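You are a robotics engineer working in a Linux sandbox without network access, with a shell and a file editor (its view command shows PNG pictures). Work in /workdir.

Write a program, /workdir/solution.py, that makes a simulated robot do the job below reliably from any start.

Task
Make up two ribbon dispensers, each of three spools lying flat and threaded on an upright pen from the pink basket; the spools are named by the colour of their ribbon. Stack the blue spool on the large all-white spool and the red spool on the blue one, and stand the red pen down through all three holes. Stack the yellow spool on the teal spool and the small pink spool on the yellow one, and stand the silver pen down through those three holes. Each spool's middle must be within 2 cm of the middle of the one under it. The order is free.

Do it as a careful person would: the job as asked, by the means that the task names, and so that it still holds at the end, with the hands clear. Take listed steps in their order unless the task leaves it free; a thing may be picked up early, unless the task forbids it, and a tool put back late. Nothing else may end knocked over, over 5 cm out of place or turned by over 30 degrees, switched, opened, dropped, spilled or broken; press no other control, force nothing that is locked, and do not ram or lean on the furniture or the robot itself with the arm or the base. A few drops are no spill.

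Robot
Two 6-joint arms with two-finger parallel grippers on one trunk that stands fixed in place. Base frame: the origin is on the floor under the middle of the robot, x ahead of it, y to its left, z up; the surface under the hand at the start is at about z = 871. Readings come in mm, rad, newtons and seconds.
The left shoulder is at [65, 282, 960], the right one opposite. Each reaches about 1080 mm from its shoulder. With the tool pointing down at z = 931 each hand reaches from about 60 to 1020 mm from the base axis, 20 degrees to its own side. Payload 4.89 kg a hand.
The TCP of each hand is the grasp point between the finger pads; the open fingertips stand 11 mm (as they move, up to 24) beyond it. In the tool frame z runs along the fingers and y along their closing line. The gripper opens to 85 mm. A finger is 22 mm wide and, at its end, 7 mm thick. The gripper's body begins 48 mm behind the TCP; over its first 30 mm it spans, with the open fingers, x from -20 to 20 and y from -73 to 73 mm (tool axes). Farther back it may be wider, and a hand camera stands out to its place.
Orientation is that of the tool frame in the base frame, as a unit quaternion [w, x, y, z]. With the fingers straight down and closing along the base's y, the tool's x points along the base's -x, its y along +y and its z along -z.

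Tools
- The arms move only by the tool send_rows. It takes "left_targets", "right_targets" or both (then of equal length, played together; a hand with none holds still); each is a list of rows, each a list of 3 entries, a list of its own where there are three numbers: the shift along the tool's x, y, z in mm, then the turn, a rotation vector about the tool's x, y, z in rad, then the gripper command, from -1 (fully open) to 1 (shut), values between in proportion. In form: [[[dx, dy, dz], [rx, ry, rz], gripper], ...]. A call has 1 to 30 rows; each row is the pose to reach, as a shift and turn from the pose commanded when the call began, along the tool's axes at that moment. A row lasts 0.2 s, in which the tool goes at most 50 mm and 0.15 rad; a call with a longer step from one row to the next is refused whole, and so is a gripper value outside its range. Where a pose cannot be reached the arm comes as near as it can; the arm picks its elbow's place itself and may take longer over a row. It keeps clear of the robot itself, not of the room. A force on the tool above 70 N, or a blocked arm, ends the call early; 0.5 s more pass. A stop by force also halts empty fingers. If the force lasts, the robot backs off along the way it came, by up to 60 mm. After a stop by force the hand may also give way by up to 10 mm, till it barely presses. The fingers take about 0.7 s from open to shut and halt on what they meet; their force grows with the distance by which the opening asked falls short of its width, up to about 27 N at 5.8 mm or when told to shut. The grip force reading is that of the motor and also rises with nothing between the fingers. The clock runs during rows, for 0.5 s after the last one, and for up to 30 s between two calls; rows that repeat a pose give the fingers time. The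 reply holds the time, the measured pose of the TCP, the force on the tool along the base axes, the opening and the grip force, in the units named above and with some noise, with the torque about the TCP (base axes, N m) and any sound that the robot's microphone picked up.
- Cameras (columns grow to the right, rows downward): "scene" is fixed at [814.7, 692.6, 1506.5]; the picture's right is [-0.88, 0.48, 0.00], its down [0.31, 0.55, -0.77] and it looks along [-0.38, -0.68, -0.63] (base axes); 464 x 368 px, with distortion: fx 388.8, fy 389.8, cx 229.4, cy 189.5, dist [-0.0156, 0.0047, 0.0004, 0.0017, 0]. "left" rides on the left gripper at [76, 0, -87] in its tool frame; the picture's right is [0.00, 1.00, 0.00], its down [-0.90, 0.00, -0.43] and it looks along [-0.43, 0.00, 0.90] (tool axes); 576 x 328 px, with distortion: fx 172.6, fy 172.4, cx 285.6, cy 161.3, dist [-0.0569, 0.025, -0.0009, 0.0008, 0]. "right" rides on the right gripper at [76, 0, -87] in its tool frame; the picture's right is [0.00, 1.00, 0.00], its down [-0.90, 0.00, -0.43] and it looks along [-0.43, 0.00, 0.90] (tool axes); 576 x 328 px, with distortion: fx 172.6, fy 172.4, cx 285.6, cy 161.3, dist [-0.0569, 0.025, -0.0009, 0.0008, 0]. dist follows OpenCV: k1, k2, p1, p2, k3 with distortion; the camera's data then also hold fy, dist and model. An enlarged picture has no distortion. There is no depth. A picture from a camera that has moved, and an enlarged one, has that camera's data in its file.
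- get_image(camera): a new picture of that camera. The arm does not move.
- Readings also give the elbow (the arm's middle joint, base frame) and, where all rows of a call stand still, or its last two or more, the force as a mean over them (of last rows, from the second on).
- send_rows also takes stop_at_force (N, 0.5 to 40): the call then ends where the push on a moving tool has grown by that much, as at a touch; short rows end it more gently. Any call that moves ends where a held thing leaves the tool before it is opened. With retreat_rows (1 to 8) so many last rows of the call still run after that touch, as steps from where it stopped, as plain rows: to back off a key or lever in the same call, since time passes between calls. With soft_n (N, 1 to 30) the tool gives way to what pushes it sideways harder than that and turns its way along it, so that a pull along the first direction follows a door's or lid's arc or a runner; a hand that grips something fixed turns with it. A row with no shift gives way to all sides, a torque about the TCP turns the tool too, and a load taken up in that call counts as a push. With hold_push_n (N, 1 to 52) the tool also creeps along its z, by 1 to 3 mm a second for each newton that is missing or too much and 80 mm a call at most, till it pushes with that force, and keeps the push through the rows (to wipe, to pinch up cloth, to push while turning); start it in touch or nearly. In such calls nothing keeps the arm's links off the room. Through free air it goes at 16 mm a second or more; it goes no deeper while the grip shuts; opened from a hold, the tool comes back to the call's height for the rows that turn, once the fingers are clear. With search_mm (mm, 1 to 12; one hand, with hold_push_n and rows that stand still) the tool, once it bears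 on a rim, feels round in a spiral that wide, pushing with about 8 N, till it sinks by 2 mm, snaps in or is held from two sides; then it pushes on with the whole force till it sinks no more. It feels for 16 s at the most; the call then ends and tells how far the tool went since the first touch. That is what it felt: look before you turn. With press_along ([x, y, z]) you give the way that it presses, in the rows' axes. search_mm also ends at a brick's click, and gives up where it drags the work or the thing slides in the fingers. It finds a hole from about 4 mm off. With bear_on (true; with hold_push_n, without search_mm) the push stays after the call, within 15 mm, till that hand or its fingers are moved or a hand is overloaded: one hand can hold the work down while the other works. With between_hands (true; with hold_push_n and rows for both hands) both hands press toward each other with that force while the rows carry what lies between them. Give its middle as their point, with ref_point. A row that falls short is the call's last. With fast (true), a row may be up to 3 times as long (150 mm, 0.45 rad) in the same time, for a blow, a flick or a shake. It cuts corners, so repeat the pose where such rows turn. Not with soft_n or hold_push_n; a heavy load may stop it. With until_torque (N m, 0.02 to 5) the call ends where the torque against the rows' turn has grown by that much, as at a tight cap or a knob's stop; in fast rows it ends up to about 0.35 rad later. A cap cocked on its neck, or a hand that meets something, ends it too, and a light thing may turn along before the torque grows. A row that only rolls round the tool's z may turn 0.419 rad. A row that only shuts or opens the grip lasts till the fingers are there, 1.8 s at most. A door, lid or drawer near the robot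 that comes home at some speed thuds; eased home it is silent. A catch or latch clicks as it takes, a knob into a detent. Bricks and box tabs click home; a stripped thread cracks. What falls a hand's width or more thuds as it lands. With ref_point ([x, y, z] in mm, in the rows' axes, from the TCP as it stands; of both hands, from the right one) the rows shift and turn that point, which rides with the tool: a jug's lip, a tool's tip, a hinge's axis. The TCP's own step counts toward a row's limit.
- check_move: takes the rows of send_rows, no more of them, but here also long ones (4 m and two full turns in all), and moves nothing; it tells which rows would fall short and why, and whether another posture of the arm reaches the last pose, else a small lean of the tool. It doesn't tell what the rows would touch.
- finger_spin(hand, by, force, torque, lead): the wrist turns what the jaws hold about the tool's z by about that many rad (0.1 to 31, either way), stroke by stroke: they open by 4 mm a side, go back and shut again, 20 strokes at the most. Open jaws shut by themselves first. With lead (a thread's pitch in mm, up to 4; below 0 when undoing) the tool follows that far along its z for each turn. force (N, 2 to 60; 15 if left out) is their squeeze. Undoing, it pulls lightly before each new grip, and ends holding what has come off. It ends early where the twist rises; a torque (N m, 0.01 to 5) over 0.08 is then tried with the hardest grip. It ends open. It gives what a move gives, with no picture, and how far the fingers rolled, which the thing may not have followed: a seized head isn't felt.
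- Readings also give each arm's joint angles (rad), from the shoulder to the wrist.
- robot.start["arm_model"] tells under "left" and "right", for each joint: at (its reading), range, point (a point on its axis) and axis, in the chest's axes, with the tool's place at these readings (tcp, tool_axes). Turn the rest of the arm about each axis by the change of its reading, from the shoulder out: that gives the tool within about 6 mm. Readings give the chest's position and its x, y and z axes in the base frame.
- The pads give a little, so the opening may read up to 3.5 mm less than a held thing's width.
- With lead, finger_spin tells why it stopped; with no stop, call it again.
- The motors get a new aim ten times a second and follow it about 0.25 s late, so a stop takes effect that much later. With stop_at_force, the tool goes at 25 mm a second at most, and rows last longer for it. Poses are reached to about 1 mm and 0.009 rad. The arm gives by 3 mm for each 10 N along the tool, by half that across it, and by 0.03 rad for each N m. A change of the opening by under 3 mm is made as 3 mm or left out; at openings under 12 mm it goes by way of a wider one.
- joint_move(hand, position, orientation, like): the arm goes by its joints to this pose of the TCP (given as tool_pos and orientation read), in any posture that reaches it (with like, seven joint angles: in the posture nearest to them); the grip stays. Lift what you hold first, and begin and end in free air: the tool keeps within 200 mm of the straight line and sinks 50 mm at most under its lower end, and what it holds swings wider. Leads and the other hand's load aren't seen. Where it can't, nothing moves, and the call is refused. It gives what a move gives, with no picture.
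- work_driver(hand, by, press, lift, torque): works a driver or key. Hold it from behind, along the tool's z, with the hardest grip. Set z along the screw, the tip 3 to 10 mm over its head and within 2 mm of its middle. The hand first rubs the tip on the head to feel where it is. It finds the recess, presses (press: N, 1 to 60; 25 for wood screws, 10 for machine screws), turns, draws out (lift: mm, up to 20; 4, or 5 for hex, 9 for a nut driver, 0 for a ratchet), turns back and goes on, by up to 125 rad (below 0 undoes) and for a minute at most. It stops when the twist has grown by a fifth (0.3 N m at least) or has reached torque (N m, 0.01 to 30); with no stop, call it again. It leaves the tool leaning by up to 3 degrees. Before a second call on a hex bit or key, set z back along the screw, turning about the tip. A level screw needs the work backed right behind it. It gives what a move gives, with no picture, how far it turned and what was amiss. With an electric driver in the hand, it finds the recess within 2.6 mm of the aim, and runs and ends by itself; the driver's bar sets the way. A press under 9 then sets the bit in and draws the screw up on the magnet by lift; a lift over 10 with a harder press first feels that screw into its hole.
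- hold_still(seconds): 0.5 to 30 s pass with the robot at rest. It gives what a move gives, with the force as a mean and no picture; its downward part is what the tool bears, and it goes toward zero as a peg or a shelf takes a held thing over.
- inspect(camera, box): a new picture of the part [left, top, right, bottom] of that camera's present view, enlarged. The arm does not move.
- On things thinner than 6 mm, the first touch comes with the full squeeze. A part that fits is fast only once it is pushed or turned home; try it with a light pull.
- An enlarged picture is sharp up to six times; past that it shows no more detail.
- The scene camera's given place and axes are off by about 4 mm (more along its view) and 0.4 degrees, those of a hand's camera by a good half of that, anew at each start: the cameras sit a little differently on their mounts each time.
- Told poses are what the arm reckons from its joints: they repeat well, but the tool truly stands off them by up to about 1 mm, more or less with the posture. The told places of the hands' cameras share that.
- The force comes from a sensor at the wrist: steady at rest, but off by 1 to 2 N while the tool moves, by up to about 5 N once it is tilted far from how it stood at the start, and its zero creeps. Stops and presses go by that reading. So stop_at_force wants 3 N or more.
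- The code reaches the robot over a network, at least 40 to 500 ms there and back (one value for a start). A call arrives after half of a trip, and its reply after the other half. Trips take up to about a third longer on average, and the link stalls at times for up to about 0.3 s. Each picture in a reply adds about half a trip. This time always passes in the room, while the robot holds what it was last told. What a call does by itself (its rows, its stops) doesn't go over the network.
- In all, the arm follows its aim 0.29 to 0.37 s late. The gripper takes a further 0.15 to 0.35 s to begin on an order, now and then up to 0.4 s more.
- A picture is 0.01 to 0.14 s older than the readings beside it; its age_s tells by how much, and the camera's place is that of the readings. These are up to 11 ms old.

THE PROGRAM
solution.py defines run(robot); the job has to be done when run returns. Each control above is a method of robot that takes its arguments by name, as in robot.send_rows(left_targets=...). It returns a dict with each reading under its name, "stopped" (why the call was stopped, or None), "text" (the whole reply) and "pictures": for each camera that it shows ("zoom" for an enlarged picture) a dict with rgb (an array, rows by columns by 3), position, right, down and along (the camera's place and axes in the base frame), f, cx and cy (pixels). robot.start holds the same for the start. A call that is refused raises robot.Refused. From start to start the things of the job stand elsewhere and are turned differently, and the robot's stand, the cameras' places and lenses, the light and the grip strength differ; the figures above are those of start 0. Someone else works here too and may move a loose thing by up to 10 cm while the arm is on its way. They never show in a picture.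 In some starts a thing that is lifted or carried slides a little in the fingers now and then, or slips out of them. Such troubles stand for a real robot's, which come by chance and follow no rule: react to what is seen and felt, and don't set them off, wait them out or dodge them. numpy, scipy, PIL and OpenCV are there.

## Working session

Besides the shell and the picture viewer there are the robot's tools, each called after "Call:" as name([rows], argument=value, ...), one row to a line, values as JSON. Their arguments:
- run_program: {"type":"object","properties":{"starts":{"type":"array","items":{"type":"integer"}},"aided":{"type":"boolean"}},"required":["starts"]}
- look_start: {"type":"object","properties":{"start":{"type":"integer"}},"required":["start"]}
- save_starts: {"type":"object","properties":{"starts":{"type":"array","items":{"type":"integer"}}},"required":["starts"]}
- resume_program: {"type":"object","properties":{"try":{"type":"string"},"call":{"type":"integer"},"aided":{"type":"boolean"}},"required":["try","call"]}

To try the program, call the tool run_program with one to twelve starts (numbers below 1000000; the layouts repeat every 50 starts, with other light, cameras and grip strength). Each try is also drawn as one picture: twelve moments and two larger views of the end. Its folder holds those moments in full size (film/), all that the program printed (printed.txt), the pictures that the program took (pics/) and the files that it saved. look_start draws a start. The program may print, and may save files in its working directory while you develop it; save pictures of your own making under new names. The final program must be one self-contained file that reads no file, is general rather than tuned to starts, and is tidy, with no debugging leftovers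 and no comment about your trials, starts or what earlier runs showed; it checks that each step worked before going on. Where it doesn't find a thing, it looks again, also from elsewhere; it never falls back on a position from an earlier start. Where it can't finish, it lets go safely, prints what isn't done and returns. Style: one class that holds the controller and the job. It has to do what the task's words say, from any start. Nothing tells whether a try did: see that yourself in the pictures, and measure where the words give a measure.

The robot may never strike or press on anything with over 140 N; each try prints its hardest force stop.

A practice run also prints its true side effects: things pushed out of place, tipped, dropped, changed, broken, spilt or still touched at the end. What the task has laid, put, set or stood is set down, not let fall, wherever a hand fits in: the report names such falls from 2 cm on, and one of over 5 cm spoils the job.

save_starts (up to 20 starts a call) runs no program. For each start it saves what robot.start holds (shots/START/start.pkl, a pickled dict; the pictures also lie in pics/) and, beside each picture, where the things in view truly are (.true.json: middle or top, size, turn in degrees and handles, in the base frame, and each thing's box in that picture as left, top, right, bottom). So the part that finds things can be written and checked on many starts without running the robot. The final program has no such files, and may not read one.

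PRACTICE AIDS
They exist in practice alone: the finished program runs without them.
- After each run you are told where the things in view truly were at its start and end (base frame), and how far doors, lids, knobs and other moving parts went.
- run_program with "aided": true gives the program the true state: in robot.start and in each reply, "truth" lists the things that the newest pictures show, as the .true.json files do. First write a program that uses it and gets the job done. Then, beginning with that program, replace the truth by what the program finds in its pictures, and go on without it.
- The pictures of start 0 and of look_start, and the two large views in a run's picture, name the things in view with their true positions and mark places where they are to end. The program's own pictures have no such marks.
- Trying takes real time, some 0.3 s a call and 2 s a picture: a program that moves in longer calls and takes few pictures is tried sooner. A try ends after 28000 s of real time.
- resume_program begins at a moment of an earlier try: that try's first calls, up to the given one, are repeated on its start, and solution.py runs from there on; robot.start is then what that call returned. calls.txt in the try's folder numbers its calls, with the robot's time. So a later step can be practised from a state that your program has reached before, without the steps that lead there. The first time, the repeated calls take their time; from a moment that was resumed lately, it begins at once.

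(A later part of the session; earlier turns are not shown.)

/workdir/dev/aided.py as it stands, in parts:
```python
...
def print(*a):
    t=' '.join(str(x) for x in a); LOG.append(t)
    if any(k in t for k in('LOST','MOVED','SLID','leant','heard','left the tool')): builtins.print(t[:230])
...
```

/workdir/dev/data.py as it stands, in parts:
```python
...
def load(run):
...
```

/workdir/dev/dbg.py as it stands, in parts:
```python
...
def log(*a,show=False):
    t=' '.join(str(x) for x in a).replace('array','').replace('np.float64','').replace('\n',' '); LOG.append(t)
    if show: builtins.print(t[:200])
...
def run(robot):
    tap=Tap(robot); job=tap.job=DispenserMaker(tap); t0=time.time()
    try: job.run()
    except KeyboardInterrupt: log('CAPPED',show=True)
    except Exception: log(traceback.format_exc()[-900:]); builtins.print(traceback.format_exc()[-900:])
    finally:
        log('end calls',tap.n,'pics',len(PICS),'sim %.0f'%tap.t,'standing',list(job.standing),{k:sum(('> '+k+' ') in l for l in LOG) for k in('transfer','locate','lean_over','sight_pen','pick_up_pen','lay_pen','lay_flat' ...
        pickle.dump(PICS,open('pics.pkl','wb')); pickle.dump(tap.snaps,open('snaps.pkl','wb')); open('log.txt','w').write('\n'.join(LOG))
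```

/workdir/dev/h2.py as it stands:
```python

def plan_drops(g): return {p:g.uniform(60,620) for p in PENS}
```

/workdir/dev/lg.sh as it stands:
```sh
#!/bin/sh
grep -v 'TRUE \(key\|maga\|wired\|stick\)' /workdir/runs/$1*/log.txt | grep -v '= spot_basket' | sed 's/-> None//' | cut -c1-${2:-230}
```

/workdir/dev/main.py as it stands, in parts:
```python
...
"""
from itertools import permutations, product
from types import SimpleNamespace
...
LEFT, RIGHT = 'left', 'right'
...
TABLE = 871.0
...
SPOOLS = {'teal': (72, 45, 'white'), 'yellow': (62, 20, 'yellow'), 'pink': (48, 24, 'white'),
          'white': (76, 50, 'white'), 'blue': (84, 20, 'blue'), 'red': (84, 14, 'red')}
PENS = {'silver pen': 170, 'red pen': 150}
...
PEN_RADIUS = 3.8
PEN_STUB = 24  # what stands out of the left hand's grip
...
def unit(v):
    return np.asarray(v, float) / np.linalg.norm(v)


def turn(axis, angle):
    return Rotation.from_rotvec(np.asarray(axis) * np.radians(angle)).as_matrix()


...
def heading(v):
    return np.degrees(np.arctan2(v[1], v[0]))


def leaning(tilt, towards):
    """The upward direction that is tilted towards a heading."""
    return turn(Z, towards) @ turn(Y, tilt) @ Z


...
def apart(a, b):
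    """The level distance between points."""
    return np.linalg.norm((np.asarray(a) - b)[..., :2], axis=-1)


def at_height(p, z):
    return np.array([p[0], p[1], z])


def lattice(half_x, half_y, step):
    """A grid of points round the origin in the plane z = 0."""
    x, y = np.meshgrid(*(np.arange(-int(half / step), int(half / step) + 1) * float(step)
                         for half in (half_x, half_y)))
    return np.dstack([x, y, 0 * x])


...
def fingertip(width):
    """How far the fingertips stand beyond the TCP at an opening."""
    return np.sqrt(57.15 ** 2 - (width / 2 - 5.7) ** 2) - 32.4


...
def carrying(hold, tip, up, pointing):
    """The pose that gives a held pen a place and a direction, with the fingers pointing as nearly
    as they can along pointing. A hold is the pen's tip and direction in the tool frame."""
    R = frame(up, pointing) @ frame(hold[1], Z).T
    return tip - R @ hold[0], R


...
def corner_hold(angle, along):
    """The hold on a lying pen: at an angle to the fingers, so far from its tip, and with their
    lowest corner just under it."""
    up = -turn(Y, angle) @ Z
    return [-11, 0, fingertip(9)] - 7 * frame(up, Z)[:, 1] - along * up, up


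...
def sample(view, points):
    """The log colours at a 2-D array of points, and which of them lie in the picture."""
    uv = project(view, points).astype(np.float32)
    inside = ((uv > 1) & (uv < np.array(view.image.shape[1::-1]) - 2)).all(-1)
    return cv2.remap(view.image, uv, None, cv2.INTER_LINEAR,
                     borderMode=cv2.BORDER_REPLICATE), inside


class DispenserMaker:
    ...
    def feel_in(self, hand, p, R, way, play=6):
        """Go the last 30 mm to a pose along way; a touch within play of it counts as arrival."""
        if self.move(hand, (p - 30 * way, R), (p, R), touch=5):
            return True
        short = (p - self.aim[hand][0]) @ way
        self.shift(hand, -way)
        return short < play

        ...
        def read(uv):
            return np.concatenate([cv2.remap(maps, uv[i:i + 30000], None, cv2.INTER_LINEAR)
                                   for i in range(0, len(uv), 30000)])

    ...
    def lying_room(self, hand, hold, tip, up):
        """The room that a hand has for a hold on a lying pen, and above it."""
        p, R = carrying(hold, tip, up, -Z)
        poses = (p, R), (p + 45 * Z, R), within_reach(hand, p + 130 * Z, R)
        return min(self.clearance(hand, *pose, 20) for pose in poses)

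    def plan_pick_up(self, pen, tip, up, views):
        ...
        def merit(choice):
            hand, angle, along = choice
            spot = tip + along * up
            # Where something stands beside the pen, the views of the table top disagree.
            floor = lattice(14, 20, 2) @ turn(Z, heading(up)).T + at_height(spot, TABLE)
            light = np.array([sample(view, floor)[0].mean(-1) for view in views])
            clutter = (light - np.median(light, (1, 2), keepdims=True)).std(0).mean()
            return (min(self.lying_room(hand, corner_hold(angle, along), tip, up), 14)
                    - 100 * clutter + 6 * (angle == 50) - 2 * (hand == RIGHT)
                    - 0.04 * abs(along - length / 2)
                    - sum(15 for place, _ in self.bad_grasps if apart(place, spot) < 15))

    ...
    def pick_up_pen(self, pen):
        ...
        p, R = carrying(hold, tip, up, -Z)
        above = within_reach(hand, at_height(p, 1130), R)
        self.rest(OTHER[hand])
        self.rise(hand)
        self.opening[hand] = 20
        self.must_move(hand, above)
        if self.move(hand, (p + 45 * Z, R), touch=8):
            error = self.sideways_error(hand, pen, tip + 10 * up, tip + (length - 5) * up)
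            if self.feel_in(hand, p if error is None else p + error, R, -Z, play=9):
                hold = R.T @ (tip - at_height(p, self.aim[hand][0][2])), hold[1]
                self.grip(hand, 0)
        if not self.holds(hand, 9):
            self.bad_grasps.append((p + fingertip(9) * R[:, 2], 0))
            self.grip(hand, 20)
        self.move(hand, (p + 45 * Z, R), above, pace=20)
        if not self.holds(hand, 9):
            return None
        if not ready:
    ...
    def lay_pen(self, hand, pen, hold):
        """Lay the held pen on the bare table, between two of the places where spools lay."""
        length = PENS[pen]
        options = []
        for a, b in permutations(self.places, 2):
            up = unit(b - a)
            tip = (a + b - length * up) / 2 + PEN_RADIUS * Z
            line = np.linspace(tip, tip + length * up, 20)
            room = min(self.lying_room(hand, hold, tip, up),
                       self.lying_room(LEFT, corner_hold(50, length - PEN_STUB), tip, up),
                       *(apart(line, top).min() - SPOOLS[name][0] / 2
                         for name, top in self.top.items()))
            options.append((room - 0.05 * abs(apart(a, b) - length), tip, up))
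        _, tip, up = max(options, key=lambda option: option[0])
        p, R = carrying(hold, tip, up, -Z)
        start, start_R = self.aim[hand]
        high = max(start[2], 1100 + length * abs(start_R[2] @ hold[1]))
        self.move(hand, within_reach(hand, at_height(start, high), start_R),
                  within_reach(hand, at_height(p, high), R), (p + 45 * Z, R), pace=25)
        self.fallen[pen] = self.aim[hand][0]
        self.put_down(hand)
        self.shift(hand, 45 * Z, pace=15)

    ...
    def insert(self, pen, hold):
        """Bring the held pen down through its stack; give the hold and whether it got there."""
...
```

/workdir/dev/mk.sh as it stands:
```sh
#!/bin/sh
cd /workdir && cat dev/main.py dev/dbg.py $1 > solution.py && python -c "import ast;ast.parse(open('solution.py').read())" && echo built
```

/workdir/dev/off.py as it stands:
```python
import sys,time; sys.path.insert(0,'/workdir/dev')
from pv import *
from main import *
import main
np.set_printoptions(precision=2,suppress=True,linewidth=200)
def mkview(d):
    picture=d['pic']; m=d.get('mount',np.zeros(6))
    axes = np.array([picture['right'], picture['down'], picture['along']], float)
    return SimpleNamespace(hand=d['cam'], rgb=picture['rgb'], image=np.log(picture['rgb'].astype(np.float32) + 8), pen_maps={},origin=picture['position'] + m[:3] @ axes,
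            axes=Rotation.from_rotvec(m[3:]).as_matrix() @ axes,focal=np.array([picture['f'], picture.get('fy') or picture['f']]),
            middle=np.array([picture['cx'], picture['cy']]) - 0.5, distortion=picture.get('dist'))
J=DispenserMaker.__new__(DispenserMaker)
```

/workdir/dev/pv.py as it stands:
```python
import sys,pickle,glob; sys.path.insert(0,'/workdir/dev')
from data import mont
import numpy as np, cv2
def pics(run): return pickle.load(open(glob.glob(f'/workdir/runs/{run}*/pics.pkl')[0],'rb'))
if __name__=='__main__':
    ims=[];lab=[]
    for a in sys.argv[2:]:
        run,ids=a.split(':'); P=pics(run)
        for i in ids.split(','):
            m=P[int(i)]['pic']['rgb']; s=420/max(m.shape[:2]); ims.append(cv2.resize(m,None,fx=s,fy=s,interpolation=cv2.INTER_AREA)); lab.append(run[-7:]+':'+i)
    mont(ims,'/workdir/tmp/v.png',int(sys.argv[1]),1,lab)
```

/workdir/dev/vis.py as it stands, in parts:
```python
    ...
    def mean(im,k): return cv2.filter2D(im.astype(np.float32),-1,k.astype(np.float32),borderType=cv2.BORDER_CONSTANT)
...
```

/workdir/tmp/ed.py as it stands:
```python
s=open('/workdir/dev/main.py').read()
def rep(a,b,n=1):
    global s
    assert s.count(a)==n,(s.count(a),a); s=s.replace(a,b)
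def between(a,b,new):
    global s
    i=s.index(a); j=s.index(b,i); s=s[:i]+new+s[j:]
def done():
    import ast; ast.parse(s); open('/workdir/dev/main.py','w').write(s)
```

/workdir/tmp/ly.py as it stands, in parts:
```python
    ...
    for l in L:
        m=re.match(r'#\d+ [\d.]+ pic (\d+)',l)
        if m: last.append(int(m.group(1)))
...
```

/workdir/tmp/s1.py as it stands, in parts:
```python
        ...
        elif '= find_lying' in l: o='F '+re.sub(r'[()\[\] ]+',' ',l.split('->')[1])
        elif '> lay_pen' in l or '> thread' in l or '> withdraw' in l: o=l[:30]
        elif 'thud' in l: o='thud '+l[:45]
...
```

```bash
cd /workdir; for s in 151 156 158; do echo "=== $s"; sh dev/lg.sh 018_start$s 170 | awk '/HARNESS/{on=1} on' | grep -A7 '= plan_pick_up' | grep -v '^--\|sideways\| pic ' | sed 's/stopped in row.*/STOP/' | head -34; done
```

```text
=== 151
   = plan_pick_up silver pen [775.    46.84 878.25] [ 0.39  0.92 -0.02] -> ('left', (([69.  ,  0.  , 17.74]), ([-1.,  0., -0.])), False) 
#129 260.3 l [788.1, 116.9, 1129.6] F [0.1, 0.1, 0.2] w 20.1 rows 11   
#130 268.7 l [802.9, 110.6, 940.0] F [0.2, 0.4, 0.4] w 20.1 rows 5 8  
#132 271.5 l [803.8, 108.9, 903.9] F [0.4, 0.1, 1.1] w 20.1 rows 2 5 STOP
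#133 272.9 l [803.9, 108.9, 904.8] F [0.4, 0.4, 0.5] w 20.1 rows 3   
   = feel_in left [804.16 109.78 894.64] [-0. -0. -1.] -> False 
   = plan_pick_up silver pen [776.11  47.47 876.41] [ 0.39  0.92 -0.02] -> ('left', (([-31.  ,   0.  ,  17.74]), ([ 1.,  0., -0.])), False) 
#145 307.9 l [774.5, 82.9, 1130.4] F [-0.2, 0.0, 0.2] w 19.7 rows 17   
#146 316.4 l [788.2, 76.2, 938.3] F [0.2, 0.0, 0.9] w 19.7 rows 5 8  
#148 319.1 l [792.6, 74.9, 904.9] F [0.2, 0.6, 1.7] w 19.7 rows 2 5 STOP
#149 320.5 l [792.8, 74.9, 905.8] F [0.9, 0.3, 0.0] w 19.7 rows 3   
   = feel_in left [792.37  74.61 893.53] [-0. -0. -1.] -> False 
   = plan_pick_up silver pen [774.41  47.18 879.49] [ 0.4   0.92 -0.02] -> ('left', (([79.  ,  0.  , 17.74]), ([-1.,  0., -0.])), False) 
#161 354.3 l [792.7, 125.9, 1130.2] F [0.4, -0.2, 0.5] w 20.1 rows 11   
#162 362.7 l [806.0, 119.7, 941.1] F [0.2, 0.0, 0.6] w 20.1 rows 5 8  
#164 365.6 l [811.1, 118.2, 895.7] F [0.8, 0.1, 1.4] w 20.1 rows 2 5  
   = feel_in left [811.34 117.65 895.65] [-0. -0. -1.] -> True 
#165 367.2 l [811.1, 118.2, 895.8] F [0.2, 0.0, 1.1] w 8.8 rows 1   
   = plan_pick_up silver pen [818.01 157.   874.18] [-0.95 -0.32  0.03] -> ('left', (([-51.  ,   0.  ,  17.74]), ([ 1.,  0., -0.])), False) 
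#182 418.5 l [770.3, 140.3, 1130.0] F [0.4, 0.4, 0.7] w 20.1 rows 5   
#183 426.9 l [770.6, 140.3, 938.8] F [0.3, 0.1, 0.6] w 20.1 rows 5 8  
#185 430.1 l [769.7, 140.5, 894.4] F [0.7, 0.3, 1.4] w 20.1 rows 2 5 STOP
#186 431.5 l [769.7, 140.6, 895.4] F [0.6, 0.0, 1.4] w 20.1 rows 3   
   = feel_in left [770.3  140.68 893.51] [-0. -0. -1.] -> True 
   = plan_pick_up silver pen [823.99 145.45 875.1 ] [-0.95 -0.3   0.03] -> ('left', (([-41.  ,   0.  ,  17.74]), ([ 1.,  0., -0.])), False) 
#203 475.7 l [784.9, 133.7, 1129.8] F [0.3, 0.0, 0.5] w 20.4 rows 5   
#204 484.1 l [785.0, 133.3, 938.7] F [0.7, 0.4, 0.9] w 20.4 rows 5 8  
#206 486.9 l [785.4, 133.5, 894.4] F [0.0, 0.1, 1.0] w 20.4 rows 2 5  
   = feel_in left [785.41 133.13 893.96] [-0. -0. -1.] -> True 
#207 488.3 l [785.4, 133.5, 894.5] F [-0.1, 0.3, 1.3] w 8.8 rows 1   
   = plan_pick_up silver pen [821.79 144.57 874.59] [-0.95 -0.3   0.03] -> ('left', (([-51.  ,   0.  ,  17.74]), ([ 1.,  0., -0.])), False) 
#223 529.5 l [773.5, 130.1, 1130.1] F [0.3, -0.2, 1.7] w 20.4 rows 5   
#224 538.0 l [773.5, 129.5, 938.8] F [0.2, 0.7, 1.6] w 20.4 rows 5 8  
#226 540.8 l [773.8, 129.4, 894.4] F [1.0, 0.3, 2.9] w 20.4 rows 2 5  
=== 156
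   = plan_pick_up silver pen [796.07 120.57 882.98] [ 0.95  0.31 -0.04] -> ('left', (([29.  ,  0.  , 17.74]), ([-1.,  0., -0.])), False) 
#145 304.7 l [786.3, 143.9, 1130.3] F [0.2, -0.2, 0.3] w 19.6 rows 5   
#146 313.0 l [824.2, 129.5, 944.6] F [0.7, -0.6, 0.2] w 19.6 rows 5 8  
#148 315.7 l [824.5, 128.7, 899.4] F [-0.8, -0.9, -0.3] w 19.6 rows 2 5  
   = feel_in left [824.69 128.52 899.57] [-0. -0. -1.] -> True 
#149 317.5 l [824.5, 128.0, 902.2] F [0.3, -1.8, 5.3] w 0.0 rows 1   
   = plan_pick_up silver pen [793.93 124.75 880.98] [0.95 0.31 0.  ] -> ('left', (([39.  ,  0.  , 17.74]), ([-1.,  0., -0.])), False) 
#183 414.3 l [798.5, 149.9, 1130.7] F [0.0, 0.2, 0.1] w 20.0 rows 5   
#184 422.7 l [830.8, 136.7, 944.0] F [0.3, -0.3, 0.7] w 20.0 rows 5 8  
#186 425.4 l [831.2, 136.0, 898.7] F [0.2, -0.4, 0.4] w 20.0 rows 2 5  
   = feel_in left [831.33 135.85 898.72] [-0. -0. -1.] -> True 
#187 426.9 l [831.2, 136.1, 901.6] F [-1.5, -0.8, 6.0] w 0.0 rows 1   
   = plan_pick_up silver pen [792.13 125.44 883.98] [ 0.95  0.31 -0.  ] -> ('left', (([49.  ,  0.  , 17.74]), ([-1.,  0., -0.])), False) 
#215 509.3 l [800.7, 154.2, 1130.7] F [0.4, 0.2, 0.9] w 20.0 rows 5   
#216 517.5 l [838.6, 140.7, 946.7] F [-0.4, 0.0, 0.4] w 20.0 rows 5 8  
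#218 520.3 l [839.9, 136.9, 901.3] F [-0.5, 0.3, 0.0] w 20.0 rows 2 5  
   = feel_in left [839.81 137.25 901.71] [-0. -0. -1.] -> True 
#219 521.6 l [839.9, 137.0, 901.8] F [-0.5, 0.3, 1.0] w 0.0 rows 1   
   = plan_pick_up silver pen [794.66 124.11 880.35] [0.95 0.31 0.  ] -> ('left', (([ 9.  ,  0.  , 17.74]), ([-1.,  0., -0.])), False) 
#253 623.4 l [794.3, 130.4, 1130.4] F [-0.8, -0.1, -0.1] w 20.4 rows 5   
#254 631.6 l [803.2, 127.2, 942.7] F [-0.2, -0.2, 0.9] w 20.4 rows 5 8  
#256 634.4 l [804.6, 124.2, 905.3] F [-0.5, 0.2, 1.5] w 20.4 rows 2 5 STOP
#257 635.7 l [804.5, 124.3, 906.3] F [-0.5, -0.1, 0.2] w 20.4 rows 3   
   = feel_in left [804.15 124.04 898.09] [-0. -0. -1.] -> True 
   = plan_pick_up silver pen [793.85 123.09 877.36] [0.95 0.31 0.04] -> ('left', (([19.  ,  0.  , 17.74]), ([-1.,  0., -0.])), False) 
#280 697.1 l [806.5, 130.7, 1130.3] F [-0.2, 0.7, 0.0] w 20.0 rows 5   
#281 705.5 l [810.6, 128.7, 941.0] F [-0.6, -0.4, 0.9] w 20.0 rows 5 8  
#283 708.1 l [811.3, 125.7, 905.6] F [-0.2, 0.2, 2.5] w 20.0 rows 2 5 STOP
#284 709.5 l [811.5, 125.8, 906.9] F [-0.3, 0.1, 0.4] w 20.0 rows 3   
   = feel_in left [811.97 126.2  895.93] [-0. -0. -1.] -> False 
=== 158
   = plan_pick_up silver pen [748.46  13.61 876.95] [-0.01  1.   -0.  ] -> ('left', (([ 9.  ,  0.  , 17.74]), ([-1.,  0., -0.])), False) 
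#137 261.1 l [743.5, 25.6, 1129.8] F [0.3, 0.4, 0.9] w 20.1 rows 14   
#138 269.4 l [748.6, 22.3, 939.3] F [0.4, 0.3, 1.2] w 20.1 rows 5 8  
#140 272.0 l [751.6, 22.8, 905.7] F [0.4, 0.1, 2.2] w 20.1 rows 2 5 STOP
#141 273.3 l [751.6, 22.7, 906.8] F [0.3, 0.2, 1.6] w 20.1 rows 3   
   = feel_in left [750.61  22.63 894.69] [-0. -0. -1.] -> False 
   = plan_pick_up silver pen [747.99  13.11 876.95] [0. 1. 0.] -> ('left', (([19.  ,  0.  , 17.74]), ([-1.,  0., -0.])), False) 
#153 306.4 l [747.6, 32.3, 1129.8] F [0.1, 1.2, 1.0] w 20.5 rows 14   
#154 314.7 l [748.2, 32.6, 940.3] F [0.2, 0.7, 1.3] w 20.5 rows 5 8  
#156 317.3 l [750.8, 31.7, 905.4] F [0.0, 0.6, 1.6] w 20.5 rows 2 5 STOP
#157 318.6 l [750.7, 31.7, 906.4] F [0.0, 0.8, 0.8] w 20.5 rows 3   
   = feel_in left [750.74  32.11 894.69] [-0. -0. -1.] -> False 
   = plan_pick_up silver pen [748.14  13.66 878.45] [-0.01  1.   -0.02] -> ('left', (([29.  ,  0.  , 17.74]), ([-1.,  0., -0.])), False) 
#169 351.1 l [747.1, 42.8, 1129.8] F [0.0, 0.0, 0.4] w 20.1 rows 14   
#170 359.4 l [748.1, 43.0, 940.6] F [0.8, 0.0, 1.1] w 20.1 rows 5 8  
#172 362.0 l [752.1, 43.4, 906.1] F [0.4, 0.6, 2.3] w 20.1 rows 2 5 STOP
#173 363.3 l [752.0, 43.4, 907.3] F [-0.2, 1.1, 1.1] w 20.1 rows 3   
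   = feel_in left [750.98  42.97 895.69] [-0. -0. -1.] -> False 
   = plan_pick_up silver pen [748.56  12.65 877.26] [-0.  1. -0.] -> ('left', (([39.  ,  0.  , 17.74]), ([-1.,  0., -0.])), False) 
#185 396.2 l [748.2, 51.3, 1129.7] F [0.3, 0.5, 1.0] w 19.8 rows 14   
#186 404.5 l [748.5, 51.7, 940.0] F [0.6, 0.6, 1.7] w 19.8 rows 5 8  
#188 407.1 l [751.4, 51.7, 906.0] F [0.0, 0.2, 2.0] w 19.8 rows 2 5 STOP
#189 408.4 l [750.6, 52.1, 907.0] F [-0.1, 0.5, 0.8] w 19.8 rows 3   
   = feel_in left [750.87  51.72 894.86] [-0. -0. -1.] -> False 
   = plan_pick_up silver pen [748.2   13.16 877.19] [-0.  1. -0.] -> ('left', (([49.  ,  0.  , 17.74]), ([-1.,  0., -0.])), False) 
#201 442.3 l [748.1, 62.4, 1129.4] F [0.4, 0.4, 0.9] w 19.8 rows 14   
#202 450.6 l [747.8, 62.5, 939.3] F [0.0, 0.1, 1.8] w 19.8 rows 5 8  
#204 453.3 l [751.1, 62.2, 905.5] F [-0.1, 0.1, 1.3] w 19.8 rows 2 5 STOP
#205 454.6 l [751.1, 62.5, 906.7] F [0.1, 0.4, 0.1] w 19.8 rows 3   
   = feel_in left [750.98  62.23 894.78] [-0. -0. -1.] -> False 
   = plan_pick_up silver pen [748.35  13.19 877.3 ] [-0.01  1.   -0.02] -> ('left', (([49.  ,  0.  , 17.74]), ([-1.,  0., -0.])), False) 
#217 486.5 l [748.0, 62.4, 1129.8] F [0.3, 0.7, 0.2] w 20.1 rows 14   
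#218 494.8 l [748.1, 62.7, 939.0] F [0.7, 0.6, 1.3] w 20.1 rows 5 8  
#220 497.4 l [750.5, 62.5, 905.7] F [0.0, 1.0, 2.4] w 20.5 rows 2 5 STOP
```

```bash
cd /workdir; cat > tmp/lay.py <<'E'
import sys; sys.path.insert(0,'/workdir/dev')
from off import *
import re
for f in sorted(glob.glob('/workdir/runs/01[38]_*/log.txt')):
    L=open(f).read().split('\n'); run=f.split('/')[-2]
    snaps=pickle.load(open(f.replace('log.txt','snaps.pkl'),'rb')); n=0; laid=False; last=[]; P=None
    for l in L:
        m=re.match(r'#(\d+) ',l)
        if m: n=int(m.group(1))
        m=re.match(r'#\d+ [\d.]+ pic (\d+)',l)
        if m: last.append(int(m.group(1)))
        if '> lay_pen' in l: laid=True
        m=re.match(r'\s+= plan_pick_up (\w+ pen) \[(.*?)\] \[(.*?)\].*(True|False)',l)
        if m and laid:
            laid=False; pen=m.group(1); tip,up=(np.array(m.group(i).split(),float) for i in(2,3)); up=unit(up)
            J.__dict__.update(pickle.loads(snaps[max(k for k in snaps if k<=n)])); P=P or pics(run)
            views=[mkview(P[i]) for i in last[-3:]]
            spot=tip+(PENS[pen]-24)*up
            floor = lattice(14, 20, 2) @ turn(Z, heading(up)).T + at_height(spot, TABLE)
            light = np.array([sample(view, floor)[0].mean(-1) for view in views])
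            clutter = (light - np.median(light, (1, 2), keepdims=True)).std(0).mean()
            print(run,pen,m.group(4),'room %.1f clutter %.1f'%(J.lying_room(LEFT,corner_hold(50,PENS[pen]-24),tip,up),100*clutter),tip,'az %.0f'%heading(up))
E
dev/py tmp/lay.py
```

```text
013_start59 red pen True room 21.8 clutter 6.1 [568.02 154.87 873.78] az 88
013_start62 red pen True room 25.0 clutter 7.8 [605.84 143.77 874.8 ] az 104
013_start63 red pen False room 25.0 clutter 12.0 [559.94 190.12 874.19] az -105
013_start63 red pen False room 4.6 clutter 5.7 [538.18 144.23 874.8 ] az 68
013_start63 red pen True room 25.0 clutter 4.6 [582.72 326.   874.8 ] az -3
013_start64 red pen True room 25.0 clutter 8.4 [652.71 144.73 876.79] az 87
013_start65 silver pen True room 25.0 clutter 4.2 [573.16 219.83 874.  ] az -104
013_start65 red pen True room 25.0 clutter 5.7 [588.17 280.75 874.8 ] az -104
013_start66 red pen True room 25.0 clutter 8.6 [519.95 136.7  874.88] az 91
013_start67 silver pen True room 25.0 clutter 3.9 [633.82 335.56 875.72] az -107
013_start67 red pen True room 25.0 clutter 7.3 [583.42 183.37 874.8 ] az 72
013_start68 silver pen True room 25.0 clutter 9.0 [531.07 154.42 878.72] az 94
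013_start68 red pen True room 25.0 clutter 7.5 [531.52 163.39 875.85] az 95
018_start128 red pen True room 25.0 clutter 7.8 [504.04  93.3  874.8 ] az 83
018_start129 silver pen True room 25.0 clutter 5.7 [582.64 166.78 878.05] az 97
018_start129 red pen True room 25.0 clutter 6.0 [571.16 278.74 874.8 ] az -83
018_start150 silver pen True room 25.0 clutter 6.9 [499.89 132.98 876.69] az 86
018_start151 silver pen False room -12.7 clutter 11.0 [818.01 157.   874.18] az -161
018_start151 silver pen False room -7.3 clutter 9.0 [823.99 145.45 875.1 ] az -162
018_start151 silver pen False room -5.7 clutter 9.3 [821.79 144.57 874.59] az -162
018_start151 silver pen False room -3.8 clutter 8.5 [822.33 144.77 877.12] az -162
018_start151 silver pen False room -3.6 clutter 14.1 [612.72 280.76 877.1 ] az -26
018_start152 silver pen False room -6.4 clutter 7.0 [622.31 270.18 878.08] az -112
018_start152 silver pen True room 25.0 clutter 5.6 [488.12 252.47 876.73] az 10
018_start153 silver pen True room 25.0 clutter 7.8 [609.45 123.1  876.62] az 88
018_start153 red pen True room 25.0 clutter 6.4 [610.08 134.37 874.8 ] az 88
018_start154 silver pen True room 25.0 clutter 7.2 [516.84 292.53 876.73] az -89
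018_start154 red pen True room 25.0 clutter 9.3 [515.52 282.96 874.92] az -89
018_start155 silver pen True room 25.0 clutter 5.9 [664.31  79.08 876.38] az 110
018_start155 red pen True room 17.0 clutter 8.4 [620.19 212.23 876.79] az 31
018_start155 red pen True room 25.0 clutter 8.3 [607.71 228.46 876.53] az -69
018_start157 silver pen True room 25.0 clutter 3.8 [698.36 385.12 875.66] az -147
018_start157 red pen True room 25.0 clutter 7.6 [561.33 164.91 874.8 ] az 85
018_start158 red pen True room 25.0 clutter 6.5 [569.76  89.9  874.92] az 90
018_start159 silver pen True room 25.0 clutter 5.5 [564.5  145.22 878.77] az 88
018_start159 red pen True room 25.0 clutter 6.7 [570.45 303.58 872.82] az -92
```

```bash
cd /workdir; cat > tmp/e3.py <<'E'
from ed import *
rep("from itertools import permutations, product","from itertools import combinations, product")
rep("""            if self.feel_in(hand, p if error is None else p + error, R, -Z, play=9):
""","""            goal = p if error is None else p + error
            spare = np.clip((p + R @ [-11, 0, fingertip(9)])[2] - TABLE + 2, 0, 9)
            if self.feel_in(hand, goal - spare * Z, R, -Z, play=9 + spare):
""")
rep("- 100 * clutter + 6 * (angle == 50)","- 100 * clutter + 9 * (angle == 50)")
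between("""        \"\"\"Lay the held pen on the bare table, between two""","        p, R = carrying(hold, tip, up, -Z)\n        start, start_R","""        \"\"\"Lay the held pen on the bare table, among the places where spools lay.\"\"\"
        length = PENS[pen]
        bare = np.array([np.linspace(a, b, 9) for a, b in combinations(self.places, 2)])
        options = []
        for middle, yaw in product(bare[:, 3:6].reshape(-1, 3), range(0, 360, 15)):
            up = leaning(90, yaw)
            tip = middle - length / 2 * up + PEN_RADIUS * Z
            line = np.linspace(tip, tip + length * up, 20)
            stray = apart(line[:, None], bare.reshape(-1, 3)).min(1).max()
            room = min(apart(line, top).min() - SPOOLS[name][0] / 2
                       for name, top in self.top.items())
            if room > 0 and stray < 50:
                room = min(room, self.lying_room(hand, hold, tip, up),
                           self.lying_room(LEFT, corner_hold(50, length - PEN_STUB), tip, up))
                options.append((room - 0.3 * stray, tip, up))
        _, tip, up = max(options, key=lambda option: option[0])
""")
done()
E
cd tmp; ../dev/py e3.py; cd ..; cat > tmp/lay2.py <<'E'
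import sys; sys.path.insert(0,'/workdir/dev')
from off import *
import re
class Stop(Exception): pass
def fake(hand,*poses,**k): raise Stop
for f in sorted(glob.glob('/workdir/runs/01[38]_*/log.txt')):
    L=open(f).read().split('\n'); run=f.split('/')[-2]
    snaps=pickle.load(open(f.replace('log.txt','snaps.pkl'),'rb')); n=0; c=0
    for l in L:
        m=re.match(r'#(\d+) ',l)
        if m: n=int(m.group(1))
        m=re.match(r"\s+= plan_pick_up (\w+ pen) .*-> \('(\w+)', \(\((\[.*?\])\), \((\[.*?\])\)",l)
        if m: pen,hand,hold=m.group(1),m.group(2),(np.array(eval(m.group(3))),np.array(eval(m.group(4))))
        if '> lay_pen' in l and c<1:
            c+=1; J.__dict__.update(pickle.loads(snaps[max(k for k in snaps if k<=n)])); J.move=fake; t=time.time()
            try: J.lay_pen(hand,pen,hold)
            except Stop:
                v=sys.exc_info()[2].tb_next.tb_frame.f_locals
                print(run,hand,pen,'%.1fs'%(time.time()-t),len(v['options']),'merit %.1f'%max(o[0] for o in v['options']),v['tip']+PENS[pen]/2*v['up']-np.mean(J.places,0),'az %.0f'%heading(v['up']),'room %.0f'%J.lying_room(LEFT,corner_hold(50,PENS[pen]-24),v['tip'],v['up']))
E
dev/py tmp/lay2.py
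```

```text
013_start59 left red pen 4.5s 422 merit 21.4 [-124.97  -45.46    3.8 ] az 90 room 25
013_start62 left red pen 4.2s 380 merit 14.3 [-112.01    8.16    3.8 ] az 120 room 25
013_start63 left red pen 5.2s 450 merit 17.2 [-130.22  -39.86    3.8 ] az -120 room 25
013_start64 right red pen 8.8s 392 merit -8.0 [-95.6  -10.62   3.8 ] az -90 room -5
013_start65 left silver pen 6.0s 460 merit 21.4 [-132.37  -27.09    3.8 ] az 75 room 25
013_start66 left red pen 5.6s 478 merit 21.2 [-115.91    9.03    3.8 ] az 90 room 25
013_start67 left silver pen 5.8s 394 merit 18.6 [-130.79  -40.99    3.8 ] az -120 room 25
013_start68 left silver pen 5.9s 436 merit 14.7 [-128.57    4.38    3.8 ] az 105 room 25
018_start128 right red pen 7.5s 454 merit 11.7 [-121.3    1.6    3.8] az 75 room 25
018_start129 left silver pen 5.9s 380 merit 19.1 [-119.03   -1.17    3.8 ] az -90 room 25
018_start150 left silver pen 4.3s 356 merit 21.9 [-133.25  -19.91    3.8 ] az 90 room 25
018_start151 left silver pen 5.7s 392 merit 1.0 [32.55 23.75  3.8 ] az 60 room 25
018_start152 left silver pen 4.5s 366 merit 12.7 [-85.64  75.78   3.8 ] az 30 room 25
018_start153 left silver pen 7.2s 404 merit 16.0 [-126.88    9.76    3.8 ] az 105 room 25
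018_start154 left silver pen 6.0s 472 merit 21.1 [-116.23  -81.58    3.8 ] az -90 room 25
018_start155 left silver pen 4.6s 300 merit 12.6 [61.57 16.86  3.8 ] az 75 room 25
018_start157 left silver pen 6.8s 420 merit 3.6 [70.72 67.08  3.8 ] az 135 room 25
018_start158 left red pen 6.2s 484 merit 19.4 [-119.83    7.52    3.8 ] az 105 room 25
018_start159 left silver pen 5.4s 384 merit 21.6 [-124.94  -45.63    3.8 ] az 90 room 25
```

```bash
cd /workdir; sed -i 's/^CAP=800/CAP=1100/' dev/dbg.py; sh dev/mk.sh dev/h2.py; awk 'length>100{print FNR": "length}' dev/main.py
```

```text
built
```

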